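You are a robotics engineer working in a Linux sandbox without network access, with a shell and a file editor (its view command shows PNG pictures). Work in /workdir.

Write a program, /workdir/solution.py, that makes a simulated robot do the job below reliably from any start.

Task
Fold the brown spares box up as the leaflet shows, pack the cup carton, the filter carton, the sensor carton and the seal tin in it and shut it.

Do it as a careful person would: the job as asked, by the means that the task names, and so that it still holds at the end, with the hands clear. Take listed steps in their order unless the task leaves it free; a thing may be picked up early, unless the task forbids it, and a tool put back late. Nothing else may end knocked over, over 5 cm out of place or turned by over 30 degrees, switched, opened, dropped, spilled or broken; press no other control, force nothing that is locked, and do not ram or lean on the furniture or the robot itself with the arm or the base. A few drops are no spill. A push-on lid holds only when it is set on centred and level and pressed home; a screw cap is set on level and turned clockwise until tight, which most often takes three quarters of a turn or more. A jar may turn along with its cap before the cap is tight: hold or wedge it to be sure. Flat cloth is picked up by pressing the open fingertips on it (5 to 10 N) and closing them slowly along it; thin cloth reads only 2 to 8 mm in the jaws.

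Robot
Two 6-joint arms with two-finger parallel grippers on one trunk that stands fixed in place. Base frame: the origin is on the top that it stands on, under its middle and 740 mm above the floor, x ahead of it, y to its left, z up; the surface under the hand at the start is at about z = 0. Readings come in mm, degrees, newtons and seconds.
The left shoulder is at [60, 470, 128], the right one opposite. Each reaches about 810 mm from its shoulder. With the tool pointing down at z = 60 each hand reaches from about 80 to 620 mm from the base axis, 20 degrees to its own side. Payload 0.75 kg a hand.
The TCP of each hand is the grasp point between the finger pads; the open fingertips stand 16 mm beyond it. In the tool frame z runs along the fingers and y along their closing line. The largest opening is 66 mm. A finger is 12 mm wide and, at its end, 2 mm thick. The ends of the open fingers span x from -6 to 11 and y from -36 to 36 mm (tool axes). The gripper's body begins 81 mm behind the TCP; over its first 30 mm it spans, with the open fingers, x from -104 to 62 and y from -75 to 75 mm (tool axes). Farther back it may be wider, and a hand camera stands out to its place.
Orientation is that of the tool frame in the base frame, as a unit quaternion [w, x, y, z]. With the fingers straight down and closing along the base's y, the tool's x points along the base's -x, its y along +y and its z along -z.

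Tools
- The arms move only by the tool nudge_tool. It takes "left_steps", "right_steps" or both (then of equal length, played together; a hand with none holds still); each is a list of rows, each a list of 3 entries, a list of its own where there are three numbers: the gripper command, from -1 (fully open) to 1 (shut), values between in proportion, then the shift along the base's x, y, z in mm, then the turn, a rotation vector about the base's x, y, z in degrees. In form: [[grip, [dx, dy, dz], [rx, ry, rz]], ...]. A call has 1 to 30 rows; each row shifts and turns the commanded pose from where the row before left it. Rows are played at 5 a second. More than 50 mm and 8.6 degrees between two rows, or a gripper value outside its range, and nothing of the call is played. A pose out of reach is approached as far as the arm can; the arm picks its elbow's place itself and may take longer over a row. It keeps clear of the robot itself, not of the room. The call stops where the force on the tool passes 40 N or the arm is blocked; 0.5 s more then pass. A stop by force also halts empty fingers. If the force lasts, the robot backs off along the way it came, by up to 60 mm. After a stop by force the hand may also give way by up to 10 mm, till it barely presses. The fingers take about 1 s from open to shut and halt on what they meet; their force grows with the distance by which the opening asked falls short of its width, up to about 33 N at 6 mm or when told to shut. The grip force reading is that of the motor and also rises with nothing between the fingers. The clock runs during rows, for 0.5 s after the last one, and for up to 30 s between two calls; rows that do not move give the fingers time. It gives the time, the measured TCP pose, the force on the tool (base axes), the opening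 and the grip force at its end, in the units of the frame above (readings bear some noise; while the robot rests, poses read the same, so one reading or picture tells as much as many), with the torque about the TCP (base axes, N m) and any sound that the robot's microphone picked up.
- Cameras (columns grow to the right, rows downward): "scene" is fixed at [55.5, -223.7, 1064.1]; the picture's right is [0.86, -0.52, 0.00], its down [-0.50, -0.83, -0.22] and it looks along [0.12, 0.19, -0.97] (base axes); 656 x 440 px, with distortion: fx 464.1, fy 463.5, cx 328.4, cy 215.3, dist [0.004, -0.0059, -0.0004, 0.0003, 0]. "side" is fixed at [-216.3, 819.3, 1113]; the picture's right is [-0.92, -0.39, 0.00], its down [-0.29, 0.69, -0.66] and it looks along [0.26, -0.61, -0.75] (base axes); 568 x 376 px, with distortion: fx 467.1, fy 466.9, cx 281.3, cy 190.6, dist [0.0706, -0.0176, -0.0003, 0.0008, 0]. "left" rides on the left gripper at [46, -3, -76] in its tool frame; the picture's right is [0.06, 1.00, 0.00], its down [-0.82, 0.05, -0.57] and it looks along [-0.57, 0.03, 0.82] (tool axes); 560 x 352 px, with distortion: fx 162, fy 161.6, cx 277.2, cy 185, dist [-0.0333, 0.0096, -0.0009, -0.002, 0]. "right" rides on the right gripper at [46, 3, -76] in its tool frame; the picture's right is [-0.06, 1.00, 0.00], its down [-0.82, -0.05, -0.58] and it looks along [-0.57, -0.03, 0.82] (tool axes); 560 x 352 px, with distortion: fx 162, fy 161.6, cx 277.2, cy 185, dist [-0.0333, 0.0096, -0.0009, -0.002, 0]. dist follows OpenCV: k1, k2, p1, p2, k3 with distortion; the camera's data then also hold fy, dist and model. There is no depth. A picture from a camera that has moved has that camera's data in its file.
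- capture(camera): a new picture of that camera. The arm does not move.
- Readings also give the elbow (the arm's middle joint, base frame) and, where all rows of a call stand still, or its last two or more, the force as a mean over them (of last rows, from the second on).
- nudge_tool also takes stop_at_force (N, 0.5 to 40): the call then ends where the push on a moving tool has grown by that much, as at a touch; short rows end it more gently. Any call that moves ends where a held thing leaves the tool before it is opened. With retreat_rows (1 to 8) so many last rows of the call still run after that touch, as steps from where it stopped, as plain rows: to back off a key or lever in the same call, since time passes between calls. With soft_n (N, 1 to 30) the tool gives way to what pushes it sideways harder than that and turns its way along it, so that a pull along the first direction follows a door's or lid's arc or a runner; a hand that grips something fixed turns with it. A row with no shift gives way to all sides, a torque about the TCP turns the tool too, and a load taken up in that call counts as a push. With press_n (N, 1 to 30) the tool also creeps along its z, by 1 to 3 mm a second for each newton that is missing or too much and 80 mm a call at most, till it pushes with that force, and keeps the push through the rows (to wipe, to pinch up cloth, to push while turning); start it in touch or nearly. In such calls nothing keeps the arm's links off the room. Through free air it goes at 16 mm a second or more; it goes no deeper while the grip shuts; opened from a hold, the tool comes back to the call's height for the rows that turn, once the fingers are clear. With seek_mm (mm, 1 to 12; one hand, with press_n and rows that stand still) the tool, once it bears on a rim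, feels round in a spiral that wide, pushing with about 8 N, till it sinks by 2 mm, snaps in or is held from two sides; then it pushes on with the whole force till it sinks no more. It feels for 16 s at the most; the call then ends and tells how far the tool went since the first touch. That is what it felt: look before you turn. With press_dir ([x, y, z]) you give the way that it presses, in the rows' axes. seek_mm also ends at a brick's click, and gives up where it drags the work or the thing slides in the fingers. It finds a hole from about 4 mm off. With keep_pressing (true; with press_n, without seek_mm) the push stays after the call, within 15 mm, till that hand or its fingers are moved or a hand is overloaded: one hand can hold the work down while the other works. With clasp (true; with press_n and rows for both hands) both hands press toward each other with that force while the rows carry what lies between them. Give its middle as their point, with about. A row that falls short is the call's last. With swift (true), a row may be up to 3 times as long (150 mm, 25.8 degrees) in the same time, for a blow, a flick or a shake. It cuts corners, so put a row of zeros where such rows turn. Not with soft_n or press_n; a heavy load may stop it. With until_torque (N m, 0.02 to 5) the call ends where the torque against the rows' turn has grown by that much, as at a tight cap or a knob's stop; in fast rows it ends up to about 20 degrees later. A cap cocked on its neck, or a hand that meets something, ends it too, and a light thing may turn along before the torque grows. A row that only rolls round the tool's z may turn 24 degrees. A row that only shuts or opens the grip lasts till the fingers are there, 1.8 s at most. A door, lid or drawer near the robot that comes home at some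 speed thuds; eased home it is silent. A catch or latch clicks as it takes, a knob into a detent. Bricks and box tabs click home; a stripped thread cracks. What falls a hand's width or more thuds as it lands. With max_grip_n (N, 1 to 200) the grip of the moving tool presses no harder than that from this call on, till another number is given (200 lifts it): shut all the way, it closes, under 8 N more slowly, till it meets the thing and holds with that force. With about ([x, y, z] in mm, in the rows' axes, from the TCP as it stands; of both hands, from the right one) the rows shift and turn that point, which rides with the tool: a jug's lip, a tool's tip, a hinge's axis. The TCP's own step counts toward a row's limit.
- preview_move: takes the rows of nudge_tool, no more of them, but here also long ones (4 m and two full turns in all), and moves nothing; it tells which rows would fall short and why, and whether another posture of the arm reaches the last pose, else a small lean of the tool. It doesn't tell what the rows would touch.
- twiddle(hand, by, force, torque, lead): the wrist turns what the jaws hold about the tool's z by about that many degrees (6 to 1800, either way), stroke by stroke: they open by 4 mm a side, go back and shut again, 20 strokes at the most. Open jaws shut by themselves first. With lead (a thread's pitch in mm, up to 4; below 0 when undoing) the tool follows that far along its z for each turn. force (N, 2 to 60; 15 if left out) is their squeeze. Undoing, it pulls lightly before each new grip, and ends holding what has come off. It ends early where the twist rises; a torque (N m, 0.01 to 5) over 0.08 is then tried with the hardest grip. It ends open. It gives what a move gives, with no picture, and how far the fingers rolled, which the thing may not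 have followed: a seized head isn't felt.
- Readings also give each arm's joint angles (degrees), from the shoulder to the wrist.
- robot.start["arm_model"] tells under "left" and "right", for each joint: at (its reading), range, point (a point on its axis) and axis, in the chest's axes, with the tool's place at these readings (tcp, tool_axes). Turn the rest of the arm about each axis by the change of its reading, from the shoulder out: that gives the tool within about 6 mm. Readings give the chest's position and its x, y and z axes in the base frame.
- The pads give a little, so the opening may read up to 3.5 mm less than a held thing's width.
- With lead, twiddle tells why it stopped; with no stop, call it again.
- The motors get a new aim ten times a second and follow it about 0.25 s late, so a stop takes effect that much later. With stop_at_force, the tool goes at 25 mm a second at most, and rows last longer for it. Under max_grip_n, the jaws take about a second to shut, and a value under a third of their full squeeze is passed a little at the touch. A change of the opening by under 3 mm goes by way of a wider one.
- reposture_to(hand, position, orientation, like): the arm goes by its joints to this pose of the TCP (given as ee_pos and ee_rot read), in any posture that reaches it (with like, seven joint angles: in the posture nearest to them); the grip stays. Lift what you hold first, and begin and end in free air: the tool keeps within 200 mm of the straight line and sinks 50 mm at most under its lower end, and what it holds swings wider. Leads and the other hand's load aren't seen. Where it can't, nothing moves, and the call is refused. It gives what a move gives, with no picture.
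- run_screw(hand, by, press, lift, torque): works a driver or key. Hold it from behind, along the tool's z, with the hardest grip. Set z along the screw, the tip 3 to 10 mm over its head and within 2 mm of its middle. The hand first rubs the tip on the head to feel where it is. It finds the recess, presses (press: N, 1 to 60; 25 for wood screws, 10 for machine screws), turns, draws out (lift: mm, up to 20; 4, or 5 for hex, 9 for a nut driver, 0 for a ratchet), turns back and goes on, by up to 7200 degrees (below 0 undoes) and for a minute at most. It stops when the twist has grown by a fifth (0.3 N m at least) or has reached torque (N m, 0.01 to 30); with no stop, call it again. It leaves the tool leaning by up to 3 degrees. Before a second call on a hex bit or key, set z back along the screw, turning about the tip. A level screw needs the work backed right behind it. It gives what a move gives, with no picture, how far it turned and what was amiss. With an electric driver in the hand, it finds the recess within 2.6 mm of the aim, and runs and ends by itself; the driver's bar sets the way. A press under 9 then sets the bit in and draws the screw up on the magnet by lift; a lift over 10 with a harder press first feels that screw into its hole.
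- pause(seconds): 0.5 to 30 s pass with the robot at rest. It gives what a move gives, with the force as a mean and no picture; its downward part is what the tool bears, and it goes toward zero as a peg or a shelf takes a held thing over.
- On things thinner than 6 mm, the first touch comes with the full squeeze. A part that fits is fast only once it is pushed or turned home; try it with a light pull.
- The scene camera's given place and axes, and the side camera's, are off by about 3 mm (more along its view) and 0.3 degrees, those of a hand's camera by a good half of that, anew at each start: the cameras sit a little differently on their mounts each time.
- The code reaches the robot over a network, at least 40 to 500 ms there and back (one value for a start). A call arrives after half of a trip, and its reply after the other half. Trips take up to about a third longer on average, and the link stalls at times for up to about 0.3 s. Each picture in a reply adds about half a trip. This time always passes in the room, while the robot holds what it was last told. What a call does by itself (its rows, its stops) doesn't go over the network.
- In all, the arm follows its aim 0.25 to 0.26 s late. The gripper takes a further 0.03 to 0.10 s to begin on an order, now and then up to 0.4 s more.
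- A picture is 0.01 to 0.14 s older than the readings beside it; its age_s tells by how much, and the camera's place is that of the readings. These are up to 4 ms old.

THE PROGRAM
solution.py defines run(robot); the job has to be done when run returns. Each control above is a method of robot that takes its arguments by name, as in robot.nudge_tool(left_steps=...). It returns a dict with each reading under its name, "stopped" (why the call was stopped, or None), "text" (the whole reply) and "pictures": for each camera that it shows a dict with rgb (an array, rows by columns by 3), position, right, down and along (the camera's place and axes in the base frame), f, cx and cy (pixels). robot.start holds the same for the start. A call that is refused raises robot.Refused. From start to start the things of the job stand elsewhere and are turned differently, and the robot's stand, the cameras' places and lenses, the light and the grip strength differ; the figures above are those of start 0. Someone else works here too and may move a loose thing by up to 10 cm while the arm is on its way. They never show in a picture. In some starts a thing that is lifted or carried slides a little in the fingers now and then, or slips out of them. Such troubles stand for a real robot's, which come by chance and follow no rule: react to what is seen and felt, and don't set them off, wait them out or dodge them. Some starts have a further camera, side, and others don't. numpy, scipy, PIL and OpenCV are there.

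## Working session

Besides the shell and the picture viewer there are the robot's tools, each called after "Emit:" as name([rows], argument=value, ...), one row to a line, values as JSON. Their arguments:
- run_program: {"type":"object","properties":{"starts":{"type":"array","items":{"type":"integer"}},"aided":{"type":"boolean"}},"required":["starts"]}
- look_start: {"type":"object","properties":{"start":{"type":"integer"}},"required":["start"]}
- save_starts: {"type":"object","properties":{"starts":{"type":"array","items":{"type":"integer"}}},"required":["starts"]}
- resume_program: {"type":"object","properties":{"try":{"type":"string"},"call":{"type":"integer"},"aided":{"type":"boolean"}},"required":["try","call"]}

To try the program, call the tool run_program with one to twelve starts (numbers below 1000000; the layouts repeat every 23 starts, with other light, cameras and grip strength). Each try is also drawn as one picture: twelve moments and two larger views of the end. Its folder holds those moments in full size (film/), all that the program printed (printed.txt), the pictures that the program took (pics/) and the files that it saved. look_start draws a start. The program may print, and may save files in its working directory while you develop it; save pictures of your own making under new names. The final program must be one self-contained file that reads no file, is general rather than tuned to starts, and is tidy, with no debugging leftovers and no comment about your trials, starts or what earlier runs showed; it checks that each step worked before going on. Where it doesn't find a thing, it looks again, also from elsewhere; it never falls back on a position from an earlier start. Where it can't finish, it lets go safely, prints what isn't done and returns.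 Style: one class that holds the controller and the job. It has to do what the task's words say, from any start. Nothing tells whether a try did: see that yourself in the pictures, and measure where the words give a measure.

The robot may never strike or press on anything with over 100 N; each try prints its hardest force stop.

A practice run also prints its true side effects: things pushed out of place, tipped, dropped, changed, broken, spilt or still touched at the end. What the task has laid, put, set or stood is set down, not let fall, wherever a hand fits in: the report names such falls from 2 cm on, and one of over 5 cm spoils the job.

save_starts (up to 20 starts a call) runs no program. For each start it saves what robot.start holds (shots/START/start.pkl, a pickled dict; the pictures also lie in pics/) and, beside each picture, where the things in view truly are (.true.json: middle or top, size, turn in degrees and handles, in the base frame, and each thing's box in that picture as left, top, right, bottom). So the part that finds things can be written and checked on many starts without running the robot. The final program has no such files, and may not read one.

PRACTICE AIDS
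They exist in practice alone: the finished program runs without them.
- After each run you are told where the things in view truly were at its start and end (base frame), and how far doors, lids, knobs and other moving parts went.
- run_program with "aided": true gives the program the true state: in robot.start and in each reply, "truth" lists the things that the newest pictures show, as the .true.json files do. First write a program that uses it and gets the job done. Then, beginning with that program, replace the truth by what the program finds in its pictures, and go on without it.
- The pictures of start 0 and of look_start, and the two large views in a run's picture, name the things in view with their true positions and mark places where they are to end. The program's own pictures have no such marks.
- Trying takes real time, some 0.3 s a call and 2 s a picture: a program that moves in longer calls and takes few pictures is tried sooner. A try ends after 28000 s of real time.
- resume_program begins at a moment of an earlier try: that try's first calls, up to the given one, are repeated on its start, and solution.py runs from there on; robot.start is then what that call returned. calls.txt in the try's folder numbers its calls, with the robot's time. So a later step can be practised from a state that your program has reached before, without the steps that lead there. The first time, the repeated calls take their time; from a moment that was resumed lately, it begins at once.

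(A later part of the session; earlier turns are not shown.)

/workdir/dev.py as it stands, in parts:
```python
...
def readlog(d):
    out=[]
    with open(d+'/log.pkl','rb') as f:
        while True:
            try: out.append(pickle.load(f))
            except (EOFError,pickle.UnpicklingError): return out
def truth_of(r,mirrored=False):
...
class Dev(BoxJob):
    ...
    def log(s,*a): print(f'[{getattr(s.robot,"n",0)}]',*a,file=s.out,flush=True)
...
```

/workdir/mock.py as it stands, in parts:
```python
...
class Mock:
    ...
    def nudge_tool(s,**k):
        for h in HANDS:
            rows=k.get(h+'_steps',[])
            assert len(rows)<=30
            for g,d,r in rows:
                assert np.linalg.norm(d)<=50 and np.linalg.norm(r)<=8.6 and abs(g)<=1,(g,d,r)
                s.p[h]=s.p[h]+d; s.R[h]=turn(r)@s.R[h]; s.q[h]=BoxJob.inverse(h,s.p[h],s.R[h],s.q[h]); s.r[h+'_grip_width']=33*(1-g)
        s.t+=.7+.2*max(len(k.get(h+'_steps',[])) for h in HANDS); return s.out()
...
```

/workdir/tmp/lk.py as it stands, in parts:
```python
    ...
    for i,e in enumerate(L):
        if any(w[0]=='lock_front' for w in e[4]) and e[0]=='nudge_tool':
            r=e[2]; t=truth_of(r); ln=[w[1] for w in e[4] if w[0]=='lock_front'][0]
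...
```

```bash
cd /workdir && sed -n 330,480p runs/071_start231/calls.txt | sed 's/nudge_tool/n/;s/ s / /' | tr '\n' ';'; cat src/d_room.py
```

```text
330 626.8 n;331 628.8 n;332 631.2 n;333 635.5 n;334 637.0 n;335 638.0 n;336 639.0 n;337 640.0 n;338 641.7 n;339 642.9 n;340 646.8 n;341 648.2 n;342 662.2 n;343 663.8 n;344 665.9 n;345 669.0 n;346 670.8 n;347 672.6 n;348 675.5 n;349 677.3 n;350 679.1 n;351 681.8 n;352 683.7 n;353 685.5 n;354 689.9 n;355 693.5 n;356 694.3 reposture_to;357 695.4 n;358 697.2 n;359 698.4 n;360 699.2 reposture_to;361 703.5 n;362 705.5 n;363 705.6 capture;364 705.8 capture;365 707.1 capture;366 707.2 capture;367 710.1 n;368 714.0 n;369 714.1 capture;370 715.3 pause;371 715.4 capture;372 718.8 n;373 718.9 capture;374 720.1 pause;375 720.1 capture;376 721.7 n;377 723.8 n;378 724.6 n;379 726.4 n;380 728.8 n;381 732.9 n;382 734.4 n;383 735.4 n;384 736.4 n;385 737.4 n;386 739.1 n;387 740.3 n;388 744.3 n;389 745.7 n;390 750.1 n;391 754.1 n;392 758.0 n;393 761.8 n;394 762.6 reposture_to;395 763.6 n;396 765.6 n;397 766.9 n;398 767.7 reposture_to;399 772.9 n;400 774.9 n;401 775.1 capture;402 775.3 capture;403 776.4 capture;404 776.6 capture;405 783.9 n;406 785.1 n;407 787.7 n;408 792.8 n;409 794.0 n;410 796.8 n;411 798.2 n;412 801.0 n;413 802.2 n;414 805.0 n;415 806.2 n;416 806.3 capture;417 807.5 pause;418 807.6 capture;419 810.6 n;420 813.7 n;421 813.8 capture;422 815.0 pause;423 815.1 capture;424 820.9 n;425 821.0 capture;426 822.1 pause;427 822.2 capture;428 823.8 n;429 826.0 n;430 826.8 n;431 828.9 n;432 831.3 n;433 835.0 n;434 836.5 n;435 838.0 n;436 839.5 n;437 840.5 n;438 843.0 n;439 844.3 n;440 845.9 n;441 849.7 n;442 852.9 n;443 854.1 n;444 867.5 n;445 869.1 n;446 870.9 n;447 873.6 n;448 875.4 n;449 877.2 n;450 879.6 n;451 881.4 n;452 883.2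 n;453 886.5 n;454 888.8 n;455 890.6 n;456 895.3 n;457 898.9 n;458 899.7 reposture_to;459 900.7 n;460 902.9 n;461 904.1 n;462 904.9 reposture_to;463 909.3 n;464 911.3 n;465 911.4 capture;466 911.6 capture;467 912.9 capture;468 913.0 capture;469 915.8 n;470 919.7 n;471 919.8 capture;472 921.0 pause;473 921.1 capture;474 924.5 n;475 924.6 capture;476 925.7 pause;477 925.8 capture;478 927.4 n;479 929.2 n;480 930.0 n;
    # ------------------------------------------------------------------ room to move

    def balls(self, hand, q, opening):
        """Middles and radii of balls that enclose a hand and its arm, the fingers' first."""
        position, rotation = self.tool(hand, q)
        shoulder, elbow, wrist = self.chain(hand, q)[2][1:4]
        own = self.hand_balls(opening)
        crank = shoulder + about(2, SIGN[hand] * q[0]) @ about(1, q[1]) @ [0.0, 0.0, 300.0]
        links = np.vstack([np.linspace(wrist, elbow, 7)[1:], np.linspace(crank, shoulder, 5)[:-1]])
        return np.vstack([position + own[:, :3] @ rotation.T, links]), np.concatenate([own[:, 3], np.full(len(links), 36.0)])

    @staticmethod
    def apart(one, other):
        """Least distance between the balls of the two arms, less what the robot itself keeps between them."""
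        return (cdist(one[0], other[0]) - one[1][:, None] - other[1]).min() - 8.0

    def off_card(self, balls, frames):
        """Least distance of balls from these panels of the box."""
        least = np.inf
        for name, (shift, rotation) in frames.items():
            local, corners = (balls[0] - shift) @ rotation, self.outline(name)
            sides = np.roll(corners, -1, 0) - corners
            beside = ((local[:, None, :2] - corners) * unit(sides[:, ::-1] * [1, -1])).sum(2).max(1)
            above = np.abs(local[:, 2] - CARD / 2) - CARD / 2
            least = min(least, (np.hypot(np.maximum(beside, 0.0), np.maximum(above, 0.0)) - balls[1]).min())
        return least

    def off_leaflet(self, points):
        """How far each of these points is from the leaflet."""
        if self.leaflet is None:
            return np.full(len(points), np.inf)
        local = (points - self.leaflet.foot) @ self.leaflet.pose
        return np.linalg.norm(local - np.clip(local, [-210.0, 0.0, -200.0], [210.0, 305.0, 0.0]), axis=1)

    def off_room(self, balls):
        """Least distance of an arm's balls from the wall, the camera's pole, the leaflet and, but for the fingers, the table and the spares."""
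        middles, radii = balls
        pole = np.hypot(middles[:, 0], middles[:, 1])
        gaps = [590.0 + middles[:, 1], pole - 22.0, self.off_leaflet(middles),
                np.hypot(np.maximum(pole - 48.0, 0.0), np.maximum(middles[:, 2] - 35.0, 0.0))]
        below = [middles[:, 2]] + [np.hypot(np.maximum(np.linalg.norm(middles[:, :2] - middle, axis=1) - 32.0, 0.0),
                                            np.maximum(middles[:, 2] - 26.0, 0.0)) for middle, *_ in self.spares.values()]
        return min((np.min(gaps, 0) - radii).min(), (np.min(below, 0) - radii)[2 * len(FINGER):].min())

    def posture(self, hand, stop, anyway=False, near=UPRIGHT):
        """Joint readings for a stop; where it is out of reach None, unless they are wanted anyway."""
        position, rotation = self.place(*stop[:4])
        q = self.solve(hand, position, rotation, near)
        return q if anyway or self.within_reach(q) and np.linalg.norm(self.tool(hand, q)[0] - position) < 0.5 else None

    def swept(self, hand, stops):
        """The arm's balls at each of these stops and the room that it keeps; none where they cannot be reached one from the other."""
        swept, room, q = [], np.inf, None
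        for stop in stops:
            before, q = q, self.posture(hand, stop, near=UPRIGHT if q is None else q)
            if q is None or before is not None and np.abs(q - before).max() > 2.5:
                return [], -np.inf
            swept.append(self.balls(hand, q, stop.opening))
            room = min(room, self.off_room(swept[-1]), 2.0 * np.degrees(ENDS[5, 1] - np.abs(q[[3, 5]]).max()))
        return swept, room

    def travel(self, hand, q, opening=None):
        """Takes an arm to these joint readings by the shortest of a few ways that is clear of everything."""
        if hand in self.adrift:
            with suppress(self.robot.Refused):
                self.reposture(hand, self.at_ease(hand))
        opening = self.grip[hand] if opening is None else opening
        other, frames = self.balls(OTHER[hand], self.joints[OTHER[hand]], self.width[OTHER[hand]]), self.frames()

        def room(posture):
            balls = self.balls(hand, posture, opening)
            return min(self.apart(balls, other), self.off_room(balls), self.off_card(balls, frames), balls[0][:, 2].min())

        def moved(posture, back, shift):
            position, rotation = self.chain(hand, posture)[:2]
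            return self.inverse(hand, position - back * rotation[:, 2] + shift, rotation, posture)

        start, chance = self.goal[hand], np.random.default_rng(0)
        ways = [[]] + [[moved(start, a, [0, 0, b]), moved(q, c, [0, 0, d])] for a, b, c, d in (
            (0, 40, 0, 40), (0, 0, 80, 0), (80, 0, 0, 0), (0, 90, 0, 0), (0, 0, 0, 90), (60, 0, 80, 0), (0, 90, 0, 90), (0, 150, 0, 150))]
        for count in range(150):
            ends = [moved(end, chance.uniform(0, 120), chance.uniform([-70, -70, 0], [70, 70, 120])) for end in (start, q)]
            middle = np.append(REST[:3], ends[count % 2][3:]) + chance.normal(0.0, 0.15, 6)
            ways.append([ends[0], middle, ends[1]] if count % 3 == 2 else ends)
        wanted, best = min(18.0, room(start) - 1.0, room(q) - 1.0), (-np.inf, None)
        ends_clear = self.within_reach(start) and self.within_reach(q)
        for way in filter(lambda way: all(map(self.within_reach, way)), ways):
            legs, least = list(zip([start] + way, way + [q])), np.inf
            for posture in chance.permutation([a + (b - a) * share for a, b in legs for share in
                                               np.linspace(0.0, 1.0, int(np.abs(b - a) @ [22, 22, 22, 8, 8, 5]) + 2)]):
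                least = min(least, room(posture) if posture[2] < 2.2 or self.within_reach(posture) or not ends_clear else -20.0)
                if least <= best[0]:
                    break
            best = max(best, (least, legs), key=lambda entry: entry[0])
            if least >= wanted:
                break
        if best[0] < min(room(start) - 1.0, -3.0):
            raise Trouble(f"no clear way for the {self.real(hand)} arm")
        self.pushing[hand] = np.zeros(3)
        self.play({hand: [(posture, opening, np.zeros(3)) for a, b in best[1] for posture in self.swing(hand, a, b)]}, True)

    # ------------------------------------------------------------------ holding the box down

    def let_go(self, hand):
        """Takes a hand off the card that it holds down."""
        if hand in self.holding:
            stop = self.holding.pop(hand)
            stop = stop._replace(point=self.fingertip(hand))
            self.move(hand, [stop, stop._replace(point=stop.point + [0.0, 0.0, 8.0])], 4.0)
            self.move(hand, [stop._replace(point=stop.point + [0.0, 0.0, 8.0] - 55.0 * stop.rotation[:, 2])], 25.0, True)

    def set_down(self, hand):
        """Puts back on the table what a hand has lifted, if it still has hold of it."""
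        stops = self.way_down.pop(hand, None)
        if stops and self.gripping(hand):
            self.move(hand, stops, 6.0)

    def gripping(self, hand):
        return self.width[hand] > self.grip[hand] + 0.6

    def release(self, hand, opening=30.0):
        """Opens the fingers where they are and draws them back."""
        self.relax(hand)
        stop = self.here(hand, opening)
        self.move(hand, [stop, stop], max_grip_n=200)
        self.move(hand, [stop._replace(point=stop.point - 55.0 * stop.rotation[:, 2])], 20.0, True)

    def withdraw(self, hand, waist=52.0):
        self.let_go(hand)
        self.travel(hand, np.array([np.radians(waist), *REST[1:5], np.clip(self.goal[hand][5], -1.6, 1.6)]))

    def off_shapes(self, balls, shapes):
        """Least distance of an arm, but for its fingertips, from the walls of the box in each of these shapes."""
        keep = np.arange(len(balls[1])) % len(FINGER) + np.arange(len(balls[1])) // (2 * len(FINGER)) * 9 > 0
        walls = [{name: frame for name, frame in self.frames(self.shaped(shape)).items() if frame[1][2, 2] < 0.99} for shape in shapes]
        return min(self.off_card((balls[0][keep], balls[1][keep]), frames) for frames in walls)

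    def homeward(self, hand, spot, tilt, swing, roll):
        """Orientation of a tool over a spot whose body leans toward the arm's foot, or by the swing to one side of it."""
        origin, yaw = self.box_pose()
        home = yaw.T @ ([60.0, -470.0 * SIGN[hand], 0.0] - origin)
        bearing = np.degrees(np.arctan2(home[1] - spot[1], home[0] - spot[0]))
        return turn([0, 0, bearing + swing]) @ turn([0, tilt, 0]) @ turn([0, 0, roll - swing]) @ turn([180, 0, 0])

    def holds(self, hand, spots, shapes):
        """Ways in which a hand can press on one of these spots with its shut fingers: (stop, balls, room)."""
        found, flat = [], {name: frame for name, frame in self.frames(local=True).items() if frame[1][2, 2] > 0.99}
        spots = [spot for spot in spots if self.off_card((np.array([[*spot, CARD]]), np.zeros(1)), flat) < 3.0]
        for spot, tilt, swing, roll in product(spots, (15, 25, 35), (0, -40, 40), (0, -45, 45, -90, 90, -135, 135)):
            stop = Stop(np.array([*spot, CARD + 0.1 * tilt]), self.homeward(hand, spot, tilt, swing, roll), 0, 0.0)
            swept, room = self.swept(hand, [stop._replace(point=stop.point - 60.0 * stop.rotation[:, 2]), stop])
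            if swept:
                found.append((stop, swept[1], min(room, self.off_shapes(swept[0], [{}]), self.off_shapes(swept[1], shapes))))
        return found

    def choose(self, hand, plans, spots, shapes):
        """The key of the first plan with ample room, else of that with the most, and the other hand's hold for it if it needs a new one."""
        helper, options = OTHER[hand], []
        for key, plan in plans.items():
            swept, room = self.swept(hand, plan)
            if swept:
                room = min(room, 3.0 * self.off_card(swept[0], self.frames()))
                options.append((key, tuple(map(np.concatenate, zip(*swept))), room))

        def best(holds):
            return max(((min(room, hold_room, self.apart(balls, hold_balls), 20.0) - 2.0 * np.log1p(rank), key, stop)
                        for rank, (key, balls, room) in enumerate(options) for stop, hold_balls, hold_room in holds),
                       key=lambda entry: entry[0], default=(-np.inf, None, None))

        room, key, stop = best([(None, self.balls(helper, self.joints[helper], self.width[helper]), np.inf)])
        holding = helper in self.holding and self.force[helper][2] > 9.0
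        if spots and not (holding and room > 8.0 and cdist([self.fingertip(helper)[:2]], spots).min() < 12.0):
            room, key, stop = best(self.holds(helper, spots, shapes))
        self.log("choose", hand, np.round(room), key, stop and stop.point[:2])
        if room < -5.0:
            raise Trouble(f"the {self.real(hand)} hand has no room for its work")
        return key, stop

    def hold(self, hand, stop, force=22.0):
        """Presses the card down with the shut fingers and stays there."""
        self.let_go(hand)
        self.travel(hand, self.posture(hand, stop._replace(point=stop.point - 60.0 * stop.rotation[:, 2]), True), 0.0)
        self.move(hand, [stop._replace(point=stop.point + [0.0, 0.0, 8.0])], 20.0)
        self.move(hand, [stop, stop._replace(push=(0.0, 0.0, -force))], 4.0)
        self.holding[hand] = stop

    def approach(self, hand, plan, options=((1,), (-1,)), spots=(), shapes=({},)):
        """Picks among a plan's options, has the other hand hold the card down at one of the spots, goes to
        the plan's start and looks from there. Gives the option."""
        if spots:
            self.make_room(hand, [plan(*option) for option in options])
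        option, hold = self.choose(hand, {option: plan(*option) for option in options}, spots, shapes)
        if hold:
            self.withdraw(hand)
            self.hold(OTHER[hand], hold)
        self.let_go(hand)
        first = plan(*option)[0]
        self.travel(hand, self.posture(hand, first, True), first.opening)
        if self.look(hand) > 25.0:
            raise Trouble("the box has moved")
        return option

    def prepare(self, hand, plan, *choices):
        """Approaches a plan and gives its stops for what was seen from there."""
        return plan(*self.approach(hand, plan, *choices))

    def check_grip(self, hand, what, width=CARD):
        """Makes sure that the jaws hold something of this width."""
        if not max(width - 4.5, 0.6) < self.width[hand] < width + 4.0:
            raise Trouble(f"the {self.real(hand)} hand does not hold the {what}")
```

```bash
cd /workdir && cat > tmp/lk.py <<'E'
import sys; sys.path.insert(0,'/workdir')
from dev import *
for d in sorted(glob.glob('runs/*')):
    if int(d[5:8])<int(sys.argv[1]) or not os.path.exists(d+'/log.pkl'): continue
    L=readlog(d); out=[]; t0=0
    for i,e in enumerate(L):
        r=e[2]
        if any(w[0]=='lock_front' for w in e[4]) and e[0]=='nudge_tool':
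            t=truth_of(r); ln=[w[1] for w in e[4] if w[0]=='lock_front'][0]
            m=e[3]['mirrored']; h='left' if m else 'right'
            out.append(f"{ln}:{r['time_s']-t0:.1f}s z{r[h+'_ee_pos'][2]:.0f}"+(f" F{r[h+'_contact_force'][2]:.0f}" if ln in (7,19) else '')+'*'*r['text'].count('click'))
        t0=r.get('time_s',t0)
    if out: print(d[5:8],d[14:],' | '.join(out[:-2]))
E
python3 tmp/lk.py 64
```

```text
065 186 12:5.3s z20 | 15:3.9s z20
066 186 12:6.2s z43 | 13:3.7s z20 | 16:4.2s z21
067 197 7:2.1s z20 F16 | 8:4.7s z20 | 18:1.7s z20 | 19:1.9s z20 F19 | 17:2.8s z40 | 18:1.9s z40 | 19:1.9s z40 F21**
067 198 7:1.6s z24 F10 | 8:4.5s z26 | 18:1.8s z25 | 19:1.9s z25 F20**
067 199 7:1.9s z21 F17 | 8:14.0s z24 | 18:1.5s z23 | 19:1.8s z20 F21 | 17:2.6s z41 | 18:1.7s z41 | 19:1.8s z38 F14**
067 200 7:1.2s z31 F-1 | 7:1.0s z27 F13 | 8:4.6s z26 | 18:1.7s z27 | 19:1.8s z26 F18 | 17:2.4s z43 | 18:1.8s z43 | 19:1.9s z42 F19**
067 201 7:2.0s z20 F13 | 8:14.3s z23 | 18:1.9s z20 | 19:2.0s z20 F19 | 17:2.9s z37 | 18:2.1s z38 | 19:2.0s z38 F19**
067 202 7:0.9s z29 F1 | 7:1.5s z21 F2 | 8:14.1s z23 | 18:1.6s z22 | 19:1.9s z20 F20**
067 203 7:1.9s z16 F14 | 8:4.6s z18 | 18:1.8s z18 | 19:2.0s z16 F18 | 17:2.8s z35 | 18:2.0s z35 | 19:1.9s z32 F17**
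067 204 7:1.7s z22 F12 | 8:7.1s z24 | 18:1.8s z23 | 19:2.1s z21 F19**
067 205 7:2.1s z19 F6 | 8:4.6s z23 | 11:4.1s z20 | 18:1.8s z20 | 19:2.0s z18 F14 | 17:2.7s z39 | 18:2.0s z40 | 19:2.0s z34 F14**
067 206 7:1.9s z19 F8 | 8:5.0s z25 | 11:4.0s z21 | 18:1.6s z22 | 19:1.9s z18 F19**
067 207 7:1.8s z18 F8 | 8:5.1s z22 | 18:1.7s z20 | 19:2.0s z18 F20 | 17:2.8s z36 | 18:2.0s z38** | 19:1.9s z38 F23
067 208 7:1.8s z17 F14 | 8:4.4s z20 | 18:1.6s z20 | 19:1.8s z17 F22 | 17:3.1s z35 | 18:1.8s z36 | 19:1.8s z35 F19**
070 189 7:1.9s z20 F13 | 8:14.2s z22 | 18:1.8s z20 | 19:2.0s z18 F18**
070 213 7:2.1s z15 F12 | 8:14.2s z17 | 18:1.7s z15 | 19:1.9s z14 F16**
070 221 7:1.9s z22 F11 | 8:5.0s z26 | 18:1.6s z23 | 19:1.8s z22 F18**
070 222 7:1.7s z22 F12 | 8:4.7s z22 | 18:1.9s z21 | 19:2.1s z20 F19 | 17:2.8s z41 | 18:2.2s z42 | 19:2.0s z41 F23**
070 223 7:2.0s z24 F12 | 8:14.1s z29 | 18:1.6s z29 | 19:1.9s z24 F19**
070 224 7:1.8s z23 F12 | 8:5.4s z28 | 18:1.9s z28 | 19:2.2s z23 F22 | 17:3.0s z42 | 18:2.3s z40 | 19:2.1s z39 F14**
070 225 7:2.0s z17 F-0 | 8:4.4s z19 | 18:1.6s z18 | 19:1.7s z16 F23 | 17:2.6s z36 | 18:1.8s z36 | 19:1.8s z36 F22**
070 226 7:1.6s z20 F10 | 8:8.1s z21 | 18:1.7s z21 | 19:1.9s z21 F20 | 17:2.5s z37 | 18:1.9s z40 | 19:1.9s z39 F17**
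070 307 7:1.3s z26 F-0 | 7:1.6s z22 F0 | 7:0.9s z22 F0 | 8:4.9s z27 | 18:1.6s z22 | 19:1.9s z21 F20 | 17:2.6s z43 | 18:1.8s z43 | 19:1.8s z43 F20**
070 309 7:2.1s z16 F12 | 8:4.6s z17 | 18:1.8s z17 | 19:2.0s z16 F20 | 17:2.7s z37 | 18:2.0s z37 | 19:1.9s z36 F24**
070 310 7:2.1s z21 F13 | 8:4.7s z24 | 18:1.8s z24 | 19:2.0s z22 F13**
070 316 7:1.7s z22 F13 | 8:14.0s z24 | 18:1.6s z22 | 19:1.8s z20 F19 | 17:2.6s z39 | 18:1.8s z41** | 19:1.8s z39 F22
072 230 7:1.8s z18 F13 | 8:4.5s z18 | 18:1.7s z25 | 19:2.0s z18 F22 | 17:3.2s z38 | 18:1.9s z37 | 19:1.9s z33 F17**
072 231 7:1.9s z17 F11 | 8:4.4s z18 | 18:1.6s z18 | 19:1.8s z17 F20 | 17:2.7s z34 | 18:1.8s z35 | 19:1.8s z32 F18**
```

```bash
cd /workdir && cat > solution.py <<'E'
import numpy as np
def run(robot):
    def show(tag,r):
        t={x['name'].replace('brown spares box','').strip() or 'box':x for x in r.get('truth',[])}
        print(tag,r.get('time_s'),r.get('right_ee_pos'),'w',r.get('right_grip_width'),'g',r.get('right_grasp_force'),'F',r.get('right_contact_force'),[t.get(k,{}).get('now') for k in ('front wall','wall top','inner wall')], t.get('box',{}).get('centre'),t.get('box',{}).get('yaw'),t.get('box',{}).get('tilt'),r.get('stopped'),'click' in r.get('text',''))
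    show('start',robot.start)
    show('shut',robot.nudge_tool(right_steps=[[1,[0,0,0],[0,0,0]]]*3,max_grip_n=11))
    for i in range(7):
        show('down',robot.nudge_tool(right_steps=[[1,[0,0,-3],[0,0,0]]]))
E
```

```text
(no output)
```

Emit:
resume_program(try="071_start231", call=297, aided=true)

```text
start 231: the program ran to its end; ended at 573 s after 8 calls; force stops 0; side effects: sb box is still touched; sb box front is still touched; sb box inner is still touched; picture: runs/075_start231/film.png
truly, at the start (base frame, mm): brown spares box middle [163.0, 87.0, 2.0], turned 0.0 degrees; cup carton middle [127.0, -287.0, 15.0], turned -174.0 degrees; brown spares box inside top [163.0, 88.0, 3.0], turned 0.0 degrees; filter carton middle [40.0, -291.0, 14.0], turned 177.0 degrees; sensor carton middle [124.0, -202.0, 14.0], turned 179.0 degrees; seal tin middle [37.0, -204.0, 14.0], turned -178.0 degrees; brown spares box right lid wing middle [273.0, 276.0, 2.0], turned to 0.0 degrees (shut 90.0, open 0.0); brown spares box lid flap middle [163.0, 359.0, 2.0], turned to 0.0 degrees (shut 90.0, open 0.0); brown spares box lid middle [163.0, 273.0, 2.0], turned to 0.0 degrees (shut 90.0, open 0.0); brown spares box right back ear middle [283.0, 182.0, 2.0], turned to 0.0 degrees (shut 90.0, open 0.0); spares tray middle [82.0, -245.0, 6.0], turned -178.0 degrees; leaflet middle [471.0, 80.0, 133.0], turned -73.0 degrees; brown spares box back wall middle [163.0, 182.0, 2.0], turned to -0.0 degrees (shut 90.0, open 0.0); brown spares box left lid wing middle [53.0, 276.0, 2.0], turned to 0.0 degrees (shut 90.0, open 0.0); brown spares box right side middle [284.0, 87.0, 2.0], turned to 0.0 degrees (shut 90.0, open 0.0)
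truly, at the end (base frame, mm): brown spares box middle [195.0, 97.0, 11.0], turned 9.0 degrees; cup carton middle [127.0, -287.0, 15.0], turned -174.0 degrees; brown spares box inside top [194.0, 99.0, 12.0], turned 9.0 degrees; filter carton middle [40.0, -291.0, 14.0], turned 177.0 degrees; sensor carton middle [124.0, -202.0, 14.0], turned 179.0 degrees; seal tin middle [37.0, -204.0, 14.0], turned -178.0 degrees; brown spares box front wall middle [204.0, 27.0, 36.0], turned to 90.0 degrees (shut 90.0, open 0.0); brown spares box inner wall middle [203.0, 33.0, 38.0], turned to 111.1 degrees (shut 90.0, open 0.0); brown spares box wall top middle [202.0, 30.0, 61.0], turned to 68.9 degrees (shut 90.0, open 0.0); brown spares box right side middle [289.0, 112.0, 40.0], turned to 88.3 degrees (shut 90.0, open 0.0); brown spares box right back ear middle [252.0, 180.0, 39.0], turned to 80.2 degrees (shut 90.0, open 0.0); brown spares box left side middle [97.0, 83.0, 30.0], turned to 88.3 degrees (shut 90.0, open 0.0); brown spares box back wall middle [180.0, 192.0, 10.0], turned to -0.4 degrees (shut 90.0, open 0.0); brown spares box left back ear middle [113.0, 159.0, 31.0], turned to 80.7 degrees (shut 90.0, open 0.0); leaflet middle [471.0, 80.0, 133.0], turned -73.0 degrees; brown spares box lid middle [167.0, 281.0, 9.0], turned to 0.1 degrees (shut 90.0, open 0.0)
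truly, parts that move: brown spares box right lid wing turns from 90 (shut) to 0 (open) degrees: 0 at the start, 0 to 0 on the way, 0 at the end; brown spares box lid flap turns from 90 (shut) to 0 (open) degrees: 0 at the start, 0 to 0 on the way, 0 at the end; brown spares box lid turns from 90 (shut) to 0 (open) degrees: 0 at the start, 0 to 0.3 on the way, 0.1 at the end; brown spares box right back ear turns from 90 (shut) to 0 (open) degrees: 0 at the start, 0 to 80.4 on the way, 80.2 at the end; brown spares box back wall turns from 90 (shut) to 0 (open) degrees: -0 at the start, -0.7 to 0.1 on the way, -0.4 at the end; brown spares box left lid wing turns from 90 (shut) to 0 (open) degrees: 0 at the start, 0 to 0 on the way, 0 at the end; brown spares box right side turns from 90 (shut) to 0 (open) degrees: 0 at the start, 0 to 88.4 on the way, 88.3 at the end; brown spares box front wall turns from 90 (shut) to 0 (open) degrees: 88.4 at the start, 88.4 to 90.1 on the way, 90 at the end
start 565.6 [254.0, 39.1, 34.6] w 15.6 g 2.5 F [-1.5, -8.0, -6.8] [89.3, 67.1, 105.0] [195.0, 89.0, 15.0] 9.0 3 None False
shut 567.4 [252.7, 40.4, 36.2] w 9.0 g 14.3 F [-0.3, -0.9, -6.1] [90.1, 68.3, 111.7] [193.0, 93.0, 16.0] 9.0 3 None False
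down 568.3 [253.1, 41.1, 36.7] w 9.0 g 14.8 F [5.4, 11.2, -1.6] [90.1, 68.3, 111.7] [194.0, 94.0, 16.0] 9.0 3 None False
down 569.1 [253.4, 41.9, 35.7] w 9.0 g 14.7 F [6.9, 18.2, 0.6] [90.1, 68.4, 111.6] [194.0, 95.0, 16.0] 9.0 3 None False
down 569.9 [253.4, 42.9, 35.4] w 9.0 g 14.2 F [7.2, 16.1, 0.5] [90.0, 68.4, 111.6] [194.0, 96.0, 16.0] 9.0 3 None False
down 570.7 [253.7, 43.3, 34.1] w 9.0 g 15.2 F [5.8, 14.0, 0.9] [90.0, 68.5, 111.5] [194.0, 96.0, 14.0] 9.0 3 None False
down 571.5 [253.8, 43.9, 33.6] w 9.0 g 15.2 F [5.1, 14.7, 1.4] [90.0, 68.5, 111.5] [195.0, 97.0, 14.0] 9.0 3 None False
down 572.3 [253.7, 43.3, 31.1] w 9.0 g 14.6 F [4.9, 12.7, 1.7] [90.0, 68.8, 111.2] [194.0, 97.0, 12.0] 9.0 3 None False
down 573.1 [253.9, 44.1, 30.3] w 9.0 g 14.2 F [3.9, 11.2, 2.4] [90.0, 68.9, 111.1] [195.0, 97.0, 11.0] 9.0 3 None False
```

```bash
cd /workdir && cp tmp/solution_071.py solution.py; cat src/g_job.py; sed -n 1,75p src/b_arm.py; grep -n "TROUBLE" -B6 -A3 runs/067_start207/out.txt | cut -c1-200
```

```text
    # ------------------------------------------------------------------ packing

    def spot_spare(self, name):
        """Finds a spare afresh. Gives whether the right hand's camera saw it where it was expected, so that no search was needed."""
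        expected = self.spares.pop(name, None)
        if expected and self.find_spare(name, self.capture("right"), expected.middle, 45.0, 0.4):
            return True
        self.park()
        views = [self.capture(camera) for camera in self.fixed]
        self.survey(views)
        for spot, roll in product([(0.0, -230.0), (0.0, -40.0)], (0, 90, -90)):
            stop = Stop(np.array([*spot, 170.0]), self.homeward("right", spot, 10, 0, roll), 0, OPENING)
            if name not in self.spares and self.swept("right", [stop])[1] > 15.0:
                self.travel("right", self.posture("right", stop), OPENING)
                views.append(self.capture("right"))
                self.survey(views[-1:], [name])
        for least in (0.55, 0.42):
            self.survey(views, {name} - set(self.spares), least)
        if name not in self.spares:
            raise Trouble(f"the {name} is not to be seen")
        return False

    def packing_plan(self, name, side, start, end, tilt, roll):
        """Picks a spare up across its length or width (side 0, 1) with the jaws at one yaw and sets it in its berth at another.
        It passes high enough to clear the wall even if it has slid to the fingertips. One that stands on edge is rolled over
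        on the way. A second try grips high, above the rim of the tray."""
        size, source, inside = self.spares[name].size, self.lies(name).mean(0), self.in_box(name)
        deep = size[2] / 2 if roll else 10.5 if self.tries in (1, 2) and not inside else 6.0 + 0.04 * abs(tilt)
        ahead = np.sign(tilt) * np.interp(abs(tilt), [0.0, 38.0, 42.0], [0.0, 3.0, -7.0]) * (not roll)
        hang = deep * np.cos(np.radians(roll)) + size[1] / 2 * abs(np.sin(np.radians(roll)))

        def at(share, height, play=-24.0, back=0.0):
            yaw, leaning = turn([0, 0, start + share * (end - start)]), tilt + share * roll
            rotation = yaw @ turn([0, leaning, 0]) @ turn([180, 0, 0])
            point = np.array([*(source + share * (BERTHS[name] - source)), height])
            point -= (ahead + 0.27 * share * roll) * yaw[:, 0] + back * rotation[:, 2]
            if share == 0.5:
                point[0] = max(point[0], -10.0)
            return Stop(point, rotation, 0, min(size[side] + play, OPENING))

        low, high, play = TRAY + deep, 90.0 + deep, 14.0 if inside else 20.0
        return [at(0, low, OPENING, 66.0), at(0, low, play, 24.0), at(0, low, play), at(0, low),
                at(0, np.interp(source[1], [-220.0, -150.0], [high - 50.0, high])), at(0.5, high), at(1, high),
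                at(1, CARD + hang - 1.0), at(1, CARD + hang - 0.5, 6.0), at(1, high, 6.0)]

    def grips(self, name):
        """The ways, as packing_plan takes them, in which a spare can be taken and set down clear of the walls and the other spares."""
        size, yaw = self.spares[name].size, (self.spares[name].yaw - self.state[SLOT["box"]][2] + 90.0) % 180.0 - 90.0
        flat = size == SPARES[name]
        if size[0] == size[1]:
            yaws = [(1, start, end) for end in (-90, 90, -270, 270, 0, -180, 180) for start in range(-180, 180, 45)]
        else:
            yaws = [(side, yaw + start + 90 - 90 * side, end + 90 * (size[side] == SPARES[name][0]))
                    for side in ((0,) if not flat else (0, 1) if self.tries == 2 else (1, 0))
                    for start in (0, -180) for end in (0, -180, 180, -360)]
        grips = [(side, start, end + skew, tilt, roll) for skew, tilt in [(0, 0), *product((0, -12, 12), (15, -15, 28, -28, 38, -38, 42, -42))]
                 for side, start, end in yaws for roll in ((0,) if flat else (48, -48)) if abs(end - start) <= 250 and abs(tilt + roll) < 50]

        def room(grip):
            stops = self.packing_plan(name, *grip)
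            swept = self.swept("right", stops[2:3])[0] + self.swept("right", stops[8:9])[0]
            tips = [stops[2].point + stops[2].rotation @ [0.0, finger * stops[2].opening / 2, 0.0] for finger in (-1, 1)]
            gaps = [-cv2.pointPolygonTest(np.float32(self.lies(other)), tuple(tip[:2]), True) - 8.0
                    for other in self.spares if other != name for tip in tips]
            return min(gaps + [self.off_shapes(balls, [{}]) + slack for balls, slack in zip(swept, (1.0, 7.0))]) if len(swept) == 2 else -np.inf

        rooms = list(map(room, grips))
        return [grip for grip, room in zip(grips, rooms) if room > min(max(rooms) - 4.0, 0.0)]

    def in_box(self, name):
        return bool((np.abs(self.lies(name).mean(0)) < [96.0, 71.0]).all())

    def stowed(self, name):
        """Whether a spare lies in the box clear of the lid, the wings, the flap and the berths of those that are still to come."""
        low, high = self.lies(name).min(0), self.lies(name).max(0)
        gaps = [(np.maximum(low - BERTHS[other], BERTHS[other] - high) - np.array(SPARES[other][:2]) / 2).max() - 4.0
                for other in SPARES if other != name and other not in self.packed]
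        lying = self.spares[name].size[2] < (45.0 if self.tries > 2 else 25.0)
        return lying and min(*gaps, *(low + [79.0, 54.0]), *([79.0, 61.0] - high)) > -1.5 * self.tries

    def pack(self, name):
        """Takes a spare from where it lies and sets it down in its berth in the box."""
        self.withdraw("left", 20.0)
        if name not in self.spares:
            self.spot_spare(name)
        for _ in range(5):
            if self.tries > 1 and self.stowed(name):
                self.packed.add(name)
                return
            grip = self.choose("right", {grip: self.packing_plan(name, *grip) for grip in self.grips(name)}, (), ())[0]
            self.let_go("right")
            self.travel("right", self.posture("right", self.packing_plan(name, *grip)[0], True), OPENING)
            before, expected = self.spares[name], self.spot_spare(name)
            now = self.spares[name]
            stops = self.packing_plan(name, grip[0], grip[1] + (now.yaw - before.yaw + 90.0) % 180.0 - 90.0, *grip[2:])
            if expected and now.size == before.size and np.linalg.norm(now.middle - before.middle) < 15.0 and self.close_in(name, stops):
                break
        else:
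            raise Trouble(f"the {name} is not where it was seen")
        self.carry(name, stops, now.size[grip[0]])
        self.look("right")
        self.spot_spare(name)
        if not self.stowed(name):
            raise Trouble(f"the {name} does not lie in its place")
        self.packed.add(name)

    def close_in(self, name, stops):
        """Brings the open fingers just above a spare and gives whether it is still there. If it is not, takes them back up."""
        middle = self.spares[name].middle
        self.move("right", stops[1:2], 12.0, True)
        if self.tries or self.find_spare(name, self.capture("right"), middle, 45.0, 0.3) and np.linalg.norm(self.spares[name].middle - middle) < 10.0:
            return True
        self.move("right", stops[:1], 12.0, True)
        return False

    def lower(self, stop):
        """Lowers a held spare to a stop in stages, and no farther once it bears on the floor. Gives by how much the hand stays above."""
        for height in (32.0, 24.0, 16.0, 8.0, 0.0):
            before = self.fingertip("right")[2]
            self.move("right", [stop._replace(point=stop.point + [0.0, 0.0, height])], 10.0 if height > 30.0 else 4.0, again=0)
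            if before - self.fingertip("right")[2] < 3.0:
                return height + 6.0
        return 0.0

    def carry(self, name, stops, width):
        """Takes a spare of this width along the stops of a packing plan, from just above it, and sets it down in its berth."""
        self.move("right", stops[2:3], 6.0, True)
        self.move("right", stops[3:4] * 5, max_grip_n=22)
        del self.spares[name]
        self.check_grip("right", name, width)
        self.way_down["right"] = stops[5:2:-1]
        self.move("right", stops[4:7], 14.0, again=0)
        self.check_grip("right", name, width)
        self.way_down["right"] = stops[6:8]
        if self.look("right") > 20.0:
            self.move("right", stops[6:7], 14.0, again=0)
        height = self.lower(stops[7])
        self.way_down.clear()
        self.move("right", [stops[8]._replace(point=stops[8].point + [0.0, 0.0, height])] * 3, max_grip_n=200)
        self.move("right", stops[9:], 12.0, True)
        self.move("right", [stops[9]._replace(opening=OPENING)])
        origin, yaw = self.box_pose()
        self.spares[name] = Spare((origin + yaw @ [*BERTHS[name], 0.0])[:2], self.state[SLOT["box"]][2], SPARES[name])

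    # ------------------------------------------------------------------ the job

    def back_off(self):
        """Sets down what is lifted, opens both hands and takes them clear of the box."""
        for hand in HANDS:
            with suppress(Trouble, self.robot.Refused):
                self.set_down(hand)
        for hand in HANDS:
            with suppress(Trouble, self.robot.Refused):
                self.let_go(hand)
                balls = self.balls(hand, self.joints[hand], self.width[hand])
                if self.gripping(hand) or min(self.off_card(balls, self.frames()), balls[0][:, 2].min()) < 25.0:
                    self.release(hand, min(self.width[hand] + 16.0, OPENING) if self.clicks else OPENING)
                self.reposture(hand, self.at_ease(hand))
        self.park()

    def attempt(self, what, stage, step, arguments, creases):
        """Carries out a step. Where it goes wrong, backs off, looks at everything afresh and tries again."""
        for self.tries in range(TRIES):
            try:
                if self.tries:
                    self.back_off()
                    self.loosen(box=[10.0, 10.0, 4.0])
                    self.look(doubtful=creases)
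                    self.survey([self.capture(name) for name in self.fixed])
                if stage:
                    self.bring_box(self.seat(stage), 10.0 if self.tries else 17.0)
                return step(*arguments)
            except (Trouble, self.robot.Refused) as trouble:
                self.log("TROUBLE", trouble)
                if self.tries == TRIES - 1:
                    raise Trouble(str(trouble)) from trouble
                print(f"Trying again to {what}: {trouble}.")

    def steps(self):
        """The job in its order: what is to be done, where the box has to be, the method, and the creases that it bends."""
        for hand in HANDS:
            yield "calibrate a hand", None, self.calibrate, (hand,), []
        for sign in "+-":
            yield "fold a side up", "flat", self.fold_side, (sign,), ["side" + sign]
        for end, sign in product(("back", "front"), "+-"):
            yield f"fold a {end} ear in", "flat", self.fold_ear, (end, sign), [f"{end} ear{sign}"]
        yield "fold and lock the front wall", "flat", self.fold_front, (), ["front", "rim", "inner"]
        yield "raise the back wall", "lid", self.raise_back, (), ["back", "lid", "flap"]
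        yield "square the back wall", "lid", self.square_back, (), ["back", "lid"]
        for sign in "-+":
            yield "fold a wing in", None, self.fold_wing, (sign,), ["back", "lid", "wing" + sign]
        yield "fold the flap", "lid", self.fold_flap, (), ["back", "lid", "flap"]
        for name in SPARES:
            yield f"pack the {name}", "lid", self.pack, (name,), ["back"]
        yield "shut the lid", "lid", self.shut, (), ["back", "lid", "flap"]

    def run(self):
        undone = list(self.steps())
        try:
            self.begin()
            while undone:
                self.attempt(*undone[0])
                undone.pop(0)
        except (Trouble, self.robot.Refused) as trouble:
            print(f"Stopped, because {trouble}. Not done: {'; '.join(step[0] for step in undone)}.")
        try:
            self.back_off()
        except (Trouble, self.robot.Refused) as trouble:
            print(f"The hands could not be taken clear: {trouble}.")


def run(robot):
    BoxJob(robot).run()

    # ------------------------------------------------------------------ kinematics

    @staticmethod
    def chain(hand, q):
        """Nominal pose of the TCP, with a point on each joint's axis and the axes."""
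        s = SIGN[hand]
        shoulder = np.array([60.0, -470.0 * s, 128.0])
        r1 = about(2, s * q[0])
        r2 = r1 @ about(1, q[1])
        r3 = r2 @ about(1, q[2] - np.pi / 2)
        r4 = r3 @ about(0, s * q[3])
        r5 = r4 @ about(1, q[4])
        elbow = shoulder + r2 @ [60.0, 0.0, 300.0]
        wrist = elbow + 300.0 * r3[:, 0]
        points = np.array([shoulder, shoulder, elbow, wrist, wrist, wrist])
        axes = np.array([s * r1[:, 2], r1[:, 1], r1[:, 1], s * r3[:, 0], r4[:, 1], s * r5[:, 0]])
        return wrist + 200.0 * r5[:, 0], r5 @ about(0, s * q[5]) @ FLANGE, points, axes

    @staticmethod
    def inverse(hand, position, rotation, near):
        """Nominal joint angles for a pose of the TCP, with the wrist as near as may be to the given angles."""
        s = SIGN[hand]
        wrist = position - 200.0 * rotation[:, 2] - [60.0, -470.0 * s, 128.0]
        upper, crank = np.hypot(60.0, 300.0), np.arctan2(60.0, 300.0)
        bend = np.arccos(np.clip((wrist @ wrist - upper ** 2 - 300.0 ** 2) / (600.0 * upper), -1.0, 1.0))
        waist = np.arctan2(wrist[1], wrist[0])
        lift = (np.arctan2(np.hypot(wrist[0], wrist[1]), wrist[2]) - crank
                - np.arctan2(300.0 * np.sin(bend), upper + 300.0 * np.cos(bend)))
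        m = (about(2, waist) @ about(1, lift + bend + crank - np.pi / 2)).T @ rotation @ FLANGE.T
        options = [np.array([s * waist, lift, bend + crank, s * np.arctan2(k * m[1, 0], -k * m[2, 0]),
                             k * np.arccos(np.clip(m[0, 0], -1.0, 1.0)), s * np.arctan2(k * m[0, 1], k * m[0, 2])])
                   for k in (1, -1)]
        q = min(options, key=lambda q: np.abs(q - near)[3:].sum())
        return near + (q - near + np.pi) % (2 * np.pi) - np.pi

    def moments(self, hand, q):
        """Lever of the arm's weight about each joint, as a share of what it is at full stretch."""
        position, rotation, points, axes = self.chain(hand, q)
        palm = position - 110.0 * rotation[:, 2]
        lever = np.cross(np.array([palm, (points[2] + points[3]) / 2, points[2]])[:, None] - points, [0, 0, -1.0])
        lever = (lever * axes).sum(2)
        return np.array([lever[:, 1].sum() / 1450.0, lever[:2, 2].sum() / 540.0, lever[0, 4] / 90.0])

    def offsets(self, hand, q, state):
        mine = state[SLOT[hand]]
        offset = mine[:6].copy()
        offset[[1, 2, 4]] += mine[12:15] * self.moments(hand, q)
        foot = np.array([60.0, -470.0 * SIGN[hand], 0.0])
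        rotation = turn(mine[9:12])
        return np.radians(offset), foot + mine[6:9] - rotation @ foot, rotation

    def tool(self, hand, q=None, state=None):
        """True pose of the TCP at these joint readings."""
        q = self.joints[hand] if q is None else q
        offset, shift, tilt = self.offsets(hand, q, self.state if state is None else state)
        position, rotation = self.chain(hand, q + offset)[:2]
        return shift + tilt @ position, tilt @ rotation

    def solve(self, hand, position, rotation, near):
        """Joint readings at which the TCP truly has this pose."""
        q = near
        for _ in range(2):
            offset, shift, tilt = self.offsets(hand, q, self.state)
            q = self.inverse(hand, tilt.T @ (position - shift), tilt.T @ rotation, q + offset) - offset
        return q

    @staticmethod
    def hand_balls(opening):
        return np.vstack([(FINGER + [0, opening / 2, 0, 0]) * [1, side, 1, 1] for side in (1, -1)] + [PALM])

    def within_reach(self, q):
        """Whether the joints can stand like this, with the open hand as far from the arm's foot as the robot keeps it."""
        if np.any(q < LIMITS[:, 0]) or np.any(q > LIMITS[:, 1]):
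            return False
129-[496]   look for filter carton right 0.93 158 27 (54.0, 34.0, 20.0)
130-[496]   done back 40/34
131-[496] STEP 16 pack sensor carton t 1048 box [195.5   0.2   3. ]
132-[497] choose right 17.0 (0, np.float64(-21.95298941834949), -90, 15, 0) None
133-[500]   look for sensor carton right 0.94 171 -336 (52.0, 32.0, 20.0)
134-[503]   look for sensor carton right 0.88 172 -336 (52.0, 32.0, 20.0)
135:[504] TROUBLE a pose was out of reach
136-[510]   look moved 0 cpu 1.1 dbox [ 2.4 -1.2 -0.1] back 41/34 lid 10/19 flap 66/62 be+ 77/86 w- 105/98
137-[512]   look for cup carton scene 0.87 233 25 (56.0, 38.0, 22.0)
138-[512]   look for cup carton scene 0.68 229 27 (56.0, 22.0, 38.0)
```

```bash
cd /workdir && cat src/c_zfind.py
```

```text
    # ------------------------------------------------------------------ finding things

    def locate(self, views, evidence, solids, near, reach, yaws, grain, allowed=None):
        """Where on the table, within reach of a point, solids cover most evidence: (share of a full match, x, y, yaw).

        Solids are (weight, corners) and are painted one over the other as the cameras would see them."""
        def shadows(eye, yaw):
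            for weight, corners in solids:
                points = corners @ about(2, np.radians(yaw)).T + [*near, 0.0]
                yield weight, eye[:2] + (points - eye)[:, :2] * eye[2] / np.maximum(eye[2] - points[:, 2:], 0.3 * eye[2]) - near

        scores, full = 0.0, 0.0
        for view, image in zip(views, evidence):
            camera = self.camera(view)
            half = int(max(np.abs(shadow).max() for yaw in yaws for _, shadow in shadows(camera[0], yaw)) / grain) + 2
            axis = grain * np.arange(-half - int(reach / grain), half + int(reach / grain) + 1)
            ground = np.stack(np.meshgrid(near[0] + axis, near[1] + axis, [0.0]), -1)[:, :, 0]
            plan = self.sample(image, self.project(view, camera, ground), 0.0).astype(np.float32)
            stamps = np.zeros((len(yaws), 2 * half + 1, 2 * half + 1), np.float32)
            for stamp, yaw in zip(stamps, yaws):
                for weight, shadow in shadows(camera[0], yaw):
                    cv2.fillConvexPoly(stamp, cv2.convexHull(np.int32(16 * (shadow / grain + half))), weight, shift=4)
            scores = scores + np.array([cv2.matchTemplate(plan, stamp, cv2.TM_CCORR) for stamp in stamps])
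            full = full + np.abs(stamps).sum((1, 2))[:, None, None]
        places = ground[half:-half, half:-half, :2]
        scores = np.where(allowed(places) if allowed else True, scores / np.sqrt(full * full.max()), -1.0)
        turned, row, column = np.unravel_index(scores.argmax(), scores.shape)
        return (float(scores.max()), *places[row, column], yaws[turned])

    def find_box(self, views, near=(180.0, 0.0, 0.0), reach=260.0, swing=180):
        """Looks for the box, in the shape that it is thought to have, around a pose or else all over the table."""
        panels = [shift + np.array([[*corner, z] for corner in self.outline(name) for z in (0.0, CARD)]) @ rotation.T
                  for name, (shift, rotation) in self.frames(local=True).items()]
        ring = np.array([[-14.0, -14.0, 0.0], [14.0, -14.0, 0.0], [14.0, 14.0, 0.0], [-14.0, 14.0, 0.0]])
        solids = [(-1.0, (panel[:, None] + ring).reshape(-1, 3)) for panel in panels] + [(1.0, panel) for panel in panels]
        evidence = [view["card"] for view in views]
        _, x, y, yaw = self.locate(views, evidence, solids, np.array(near[:2]), reach, near[2] + np.arange(-swing, swing, 5), 5.0)
        share, *pose = self.locate(views, evidence, solids, np.array([x, y]), 30.0, yaw + np.arange(-6, 7), 2.0)
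        return share, np.array(pose)

    def find_leaflet(self, view):
        """Looks for the leaflet, a board that faces the blank and leans back by 30 degrees, by its rows of brown figures.
        Notes it if the match is the best so far."""
        def match(places, yaw, grain):
            u, v = (grid.ravel() for grid in np.meshgrid(np.arange(-200.0, 201.0, grain), np.arange(0.0, 261.0, grain)))
            figure = np.any([(np.abs(np.abs(u) - x) < width / 2) & (np.abs(v - y) < height / 2) for x, y, width, height in FIGURES], 0)
            weights, pose = figure - figure.mean(), turn([0, 0, yaw]) @ turn([60, 0, 0])
            points = places[:, None] + np.stack([u, v], 1) @ pose[:, :2].T
            shares = self.sample(evidence, self.project(view, camera, points), 0.0) @ weights / np.abs(weights).sum()
            return Leaflet(shares.max(), places[shares.argmax()], yaw, pose)

        def around(middle, reach, grain):
            return np.array(list(product(*[np.arange(-reach, reach + 1.0, grain)] * 2, [0.0]))) + middle

        evidence = np.clip((view["brown"] - 0.09) / 0.05, -1.0, 1.0) * (view["light"] > 40.0) * ~self.silhouette(view, self.state)
        camera, blank = self.camera(view), self.box_pose()[0]
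        places = around(blank, 360.0, 12.0)
        facing = {yaw: places[unit(places - blank) @ turn([0, 0, yaw])[:, 1] > 0.6] for yaw in range(-180, 180, 6)}
        rough = sorted((match(facing[yaw], yaw, 25.0) for yaw in facing), key=lambda found: found.share)[-3:]
        best = max((match(around(found.foot, 18.0, 3.0), found.yaw + swing, 10.0) for found in rough for swing in range(-6, 7)),
                   key=lambda found: found.share)
        self.log("leaflet", round(best.share, 2), *best.foot[:2], best.yaw)
        if best.share > (self.leaflet.share if self.leaflet else 0.25):
            self.leaflet = best

    @staticmethod
    def colour_of(name, view):
        """For each pixel how much it looks like a spare, from -1 to 1. Glare makes any of them pale."""
        light, red, green = view["light"], view["red"], view["green"]
        tests = {"cup carton": [(-red - green - np.interp(light, [90.0, 150.0], [0.45, 0.1])) / 0.06, (light - 25.0) / 10.0],
                 "seal tin": [(-red - 0.16) / 0.06, (green + 0.05) / 0.05, (light - 25.0) / 10.0],
                 "sensor carton": [(green - 1.5 * red - 0.05) / 0.04, (green - np.interp(light, [130.0, 200.0], [0.35, 0.14])) / 0.06, (red + 0.03) / 0.03],
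                 "filter carton": [(light - 100.0) / 25.0, (red + 0.07) / 0.02, (red - green + 0.085) / 0.03, (0.09 - green) / 0.04]}
        unlike_table = np.max([(light - 205.0) / 10.0, (0.03 - green) / 0.02, (red + 0.005) / 0.015], 0)
        pale = np.min([(light - 115.0) / 20.0, (0.12 - red - 0.3 * green) / 0.03, unlike_table], 0)
        return np.maximum(np.clip(np.min(tests[name], 0), -1.0, 1.0), np.clip(pale, -1.0, 0.3))

    @staticmethod
    def footprint(size, margin=0.0):
        """Outline about its own middle of a spare with this length, width and height."""
        half = np.array(size[:2]) / 2 + margin
        if size[0] == size[1]:
            return half * [[np.cos(angle), np.sin(angle)] for angle in np.radians(range(0, 360, 20))]
        return half * [[-1, -1], [1, -1], [1, 1], [-1, 1]]

    def lies(self, name):
        """Outline of a spare where it was last seen, in the box frame."""
        (origin, yaw), spare = self.box_pose(), self.spares[name]
        return (self.footprint(spare.size) @ turn([0, 0, spare.yaw])[:2, :2].T + spare.middle - origin[:2]) @ yaw[:2, :2]

    def find_spare(self, name, view, near, reach, least):
        """Looks for a spare near a point, apart from the others and the leaflet. Notes it if it has this share of a full match.
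        After a mishap it may stand on edge, but since a half hidden one looks like that, such a match has to be close."""
        def allowed(places):
            gaps = [np.linalg.norm(places - spare.middle, axis=2) for other, spare in self.spares.items() if other != name]
            gaps.append(self.off_leaflet(places.reshape(-1, 2) @ np.eye(2, 3)).reshape(places.shape[:2]))
            return np.min(gaps, 0) > 25.0

        def match(size):
            solids = [(weight, np.array([[*corner, TRAY + z] for corner in self.footprint(size, margin) for z in (bottom, size[2])]))
                      for weight, margin, bottom in ((-1.0, 8.0, 0.0), (0.2, 0.0, 0.0), (1.0, 0.0, size[2]))]
            coarse, fine = (np.zeros(1), np.zeros(1)) if size[0] == size[1] else (np.arange(0, 180, 15), np.arange(-12, 13, 2))
            _, x, y, yaw = self.locate([view], evidence, solids, near, reach, coarse, 3.0, allowed)
            for _ in range(2):
                share, x, y, yaw = self.locate([view], evidence, solids, np.array([x, y]), 14.0, yaw + fine, 1.0, allowed)
            self.log("  look for", name, view["name"], round(share, 2), round(x), round(y), size)
            return share if size == SPARES[name] else 2.0 * share - 0.85, Spare(np.array([x, y]), yaw, size)

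        evidence, (length, width, height) = [self.colour_of(name, view)], SPARES[name]
        sizes = [SPARES[name]] + [(length, height, width), (width, height, length)] * bool(self.tries)
        share, spare = max(map(match, sizes), key=lambda entry: entry[0])
        if share > least:
            self.spares[name] = spare
        return share > least
```

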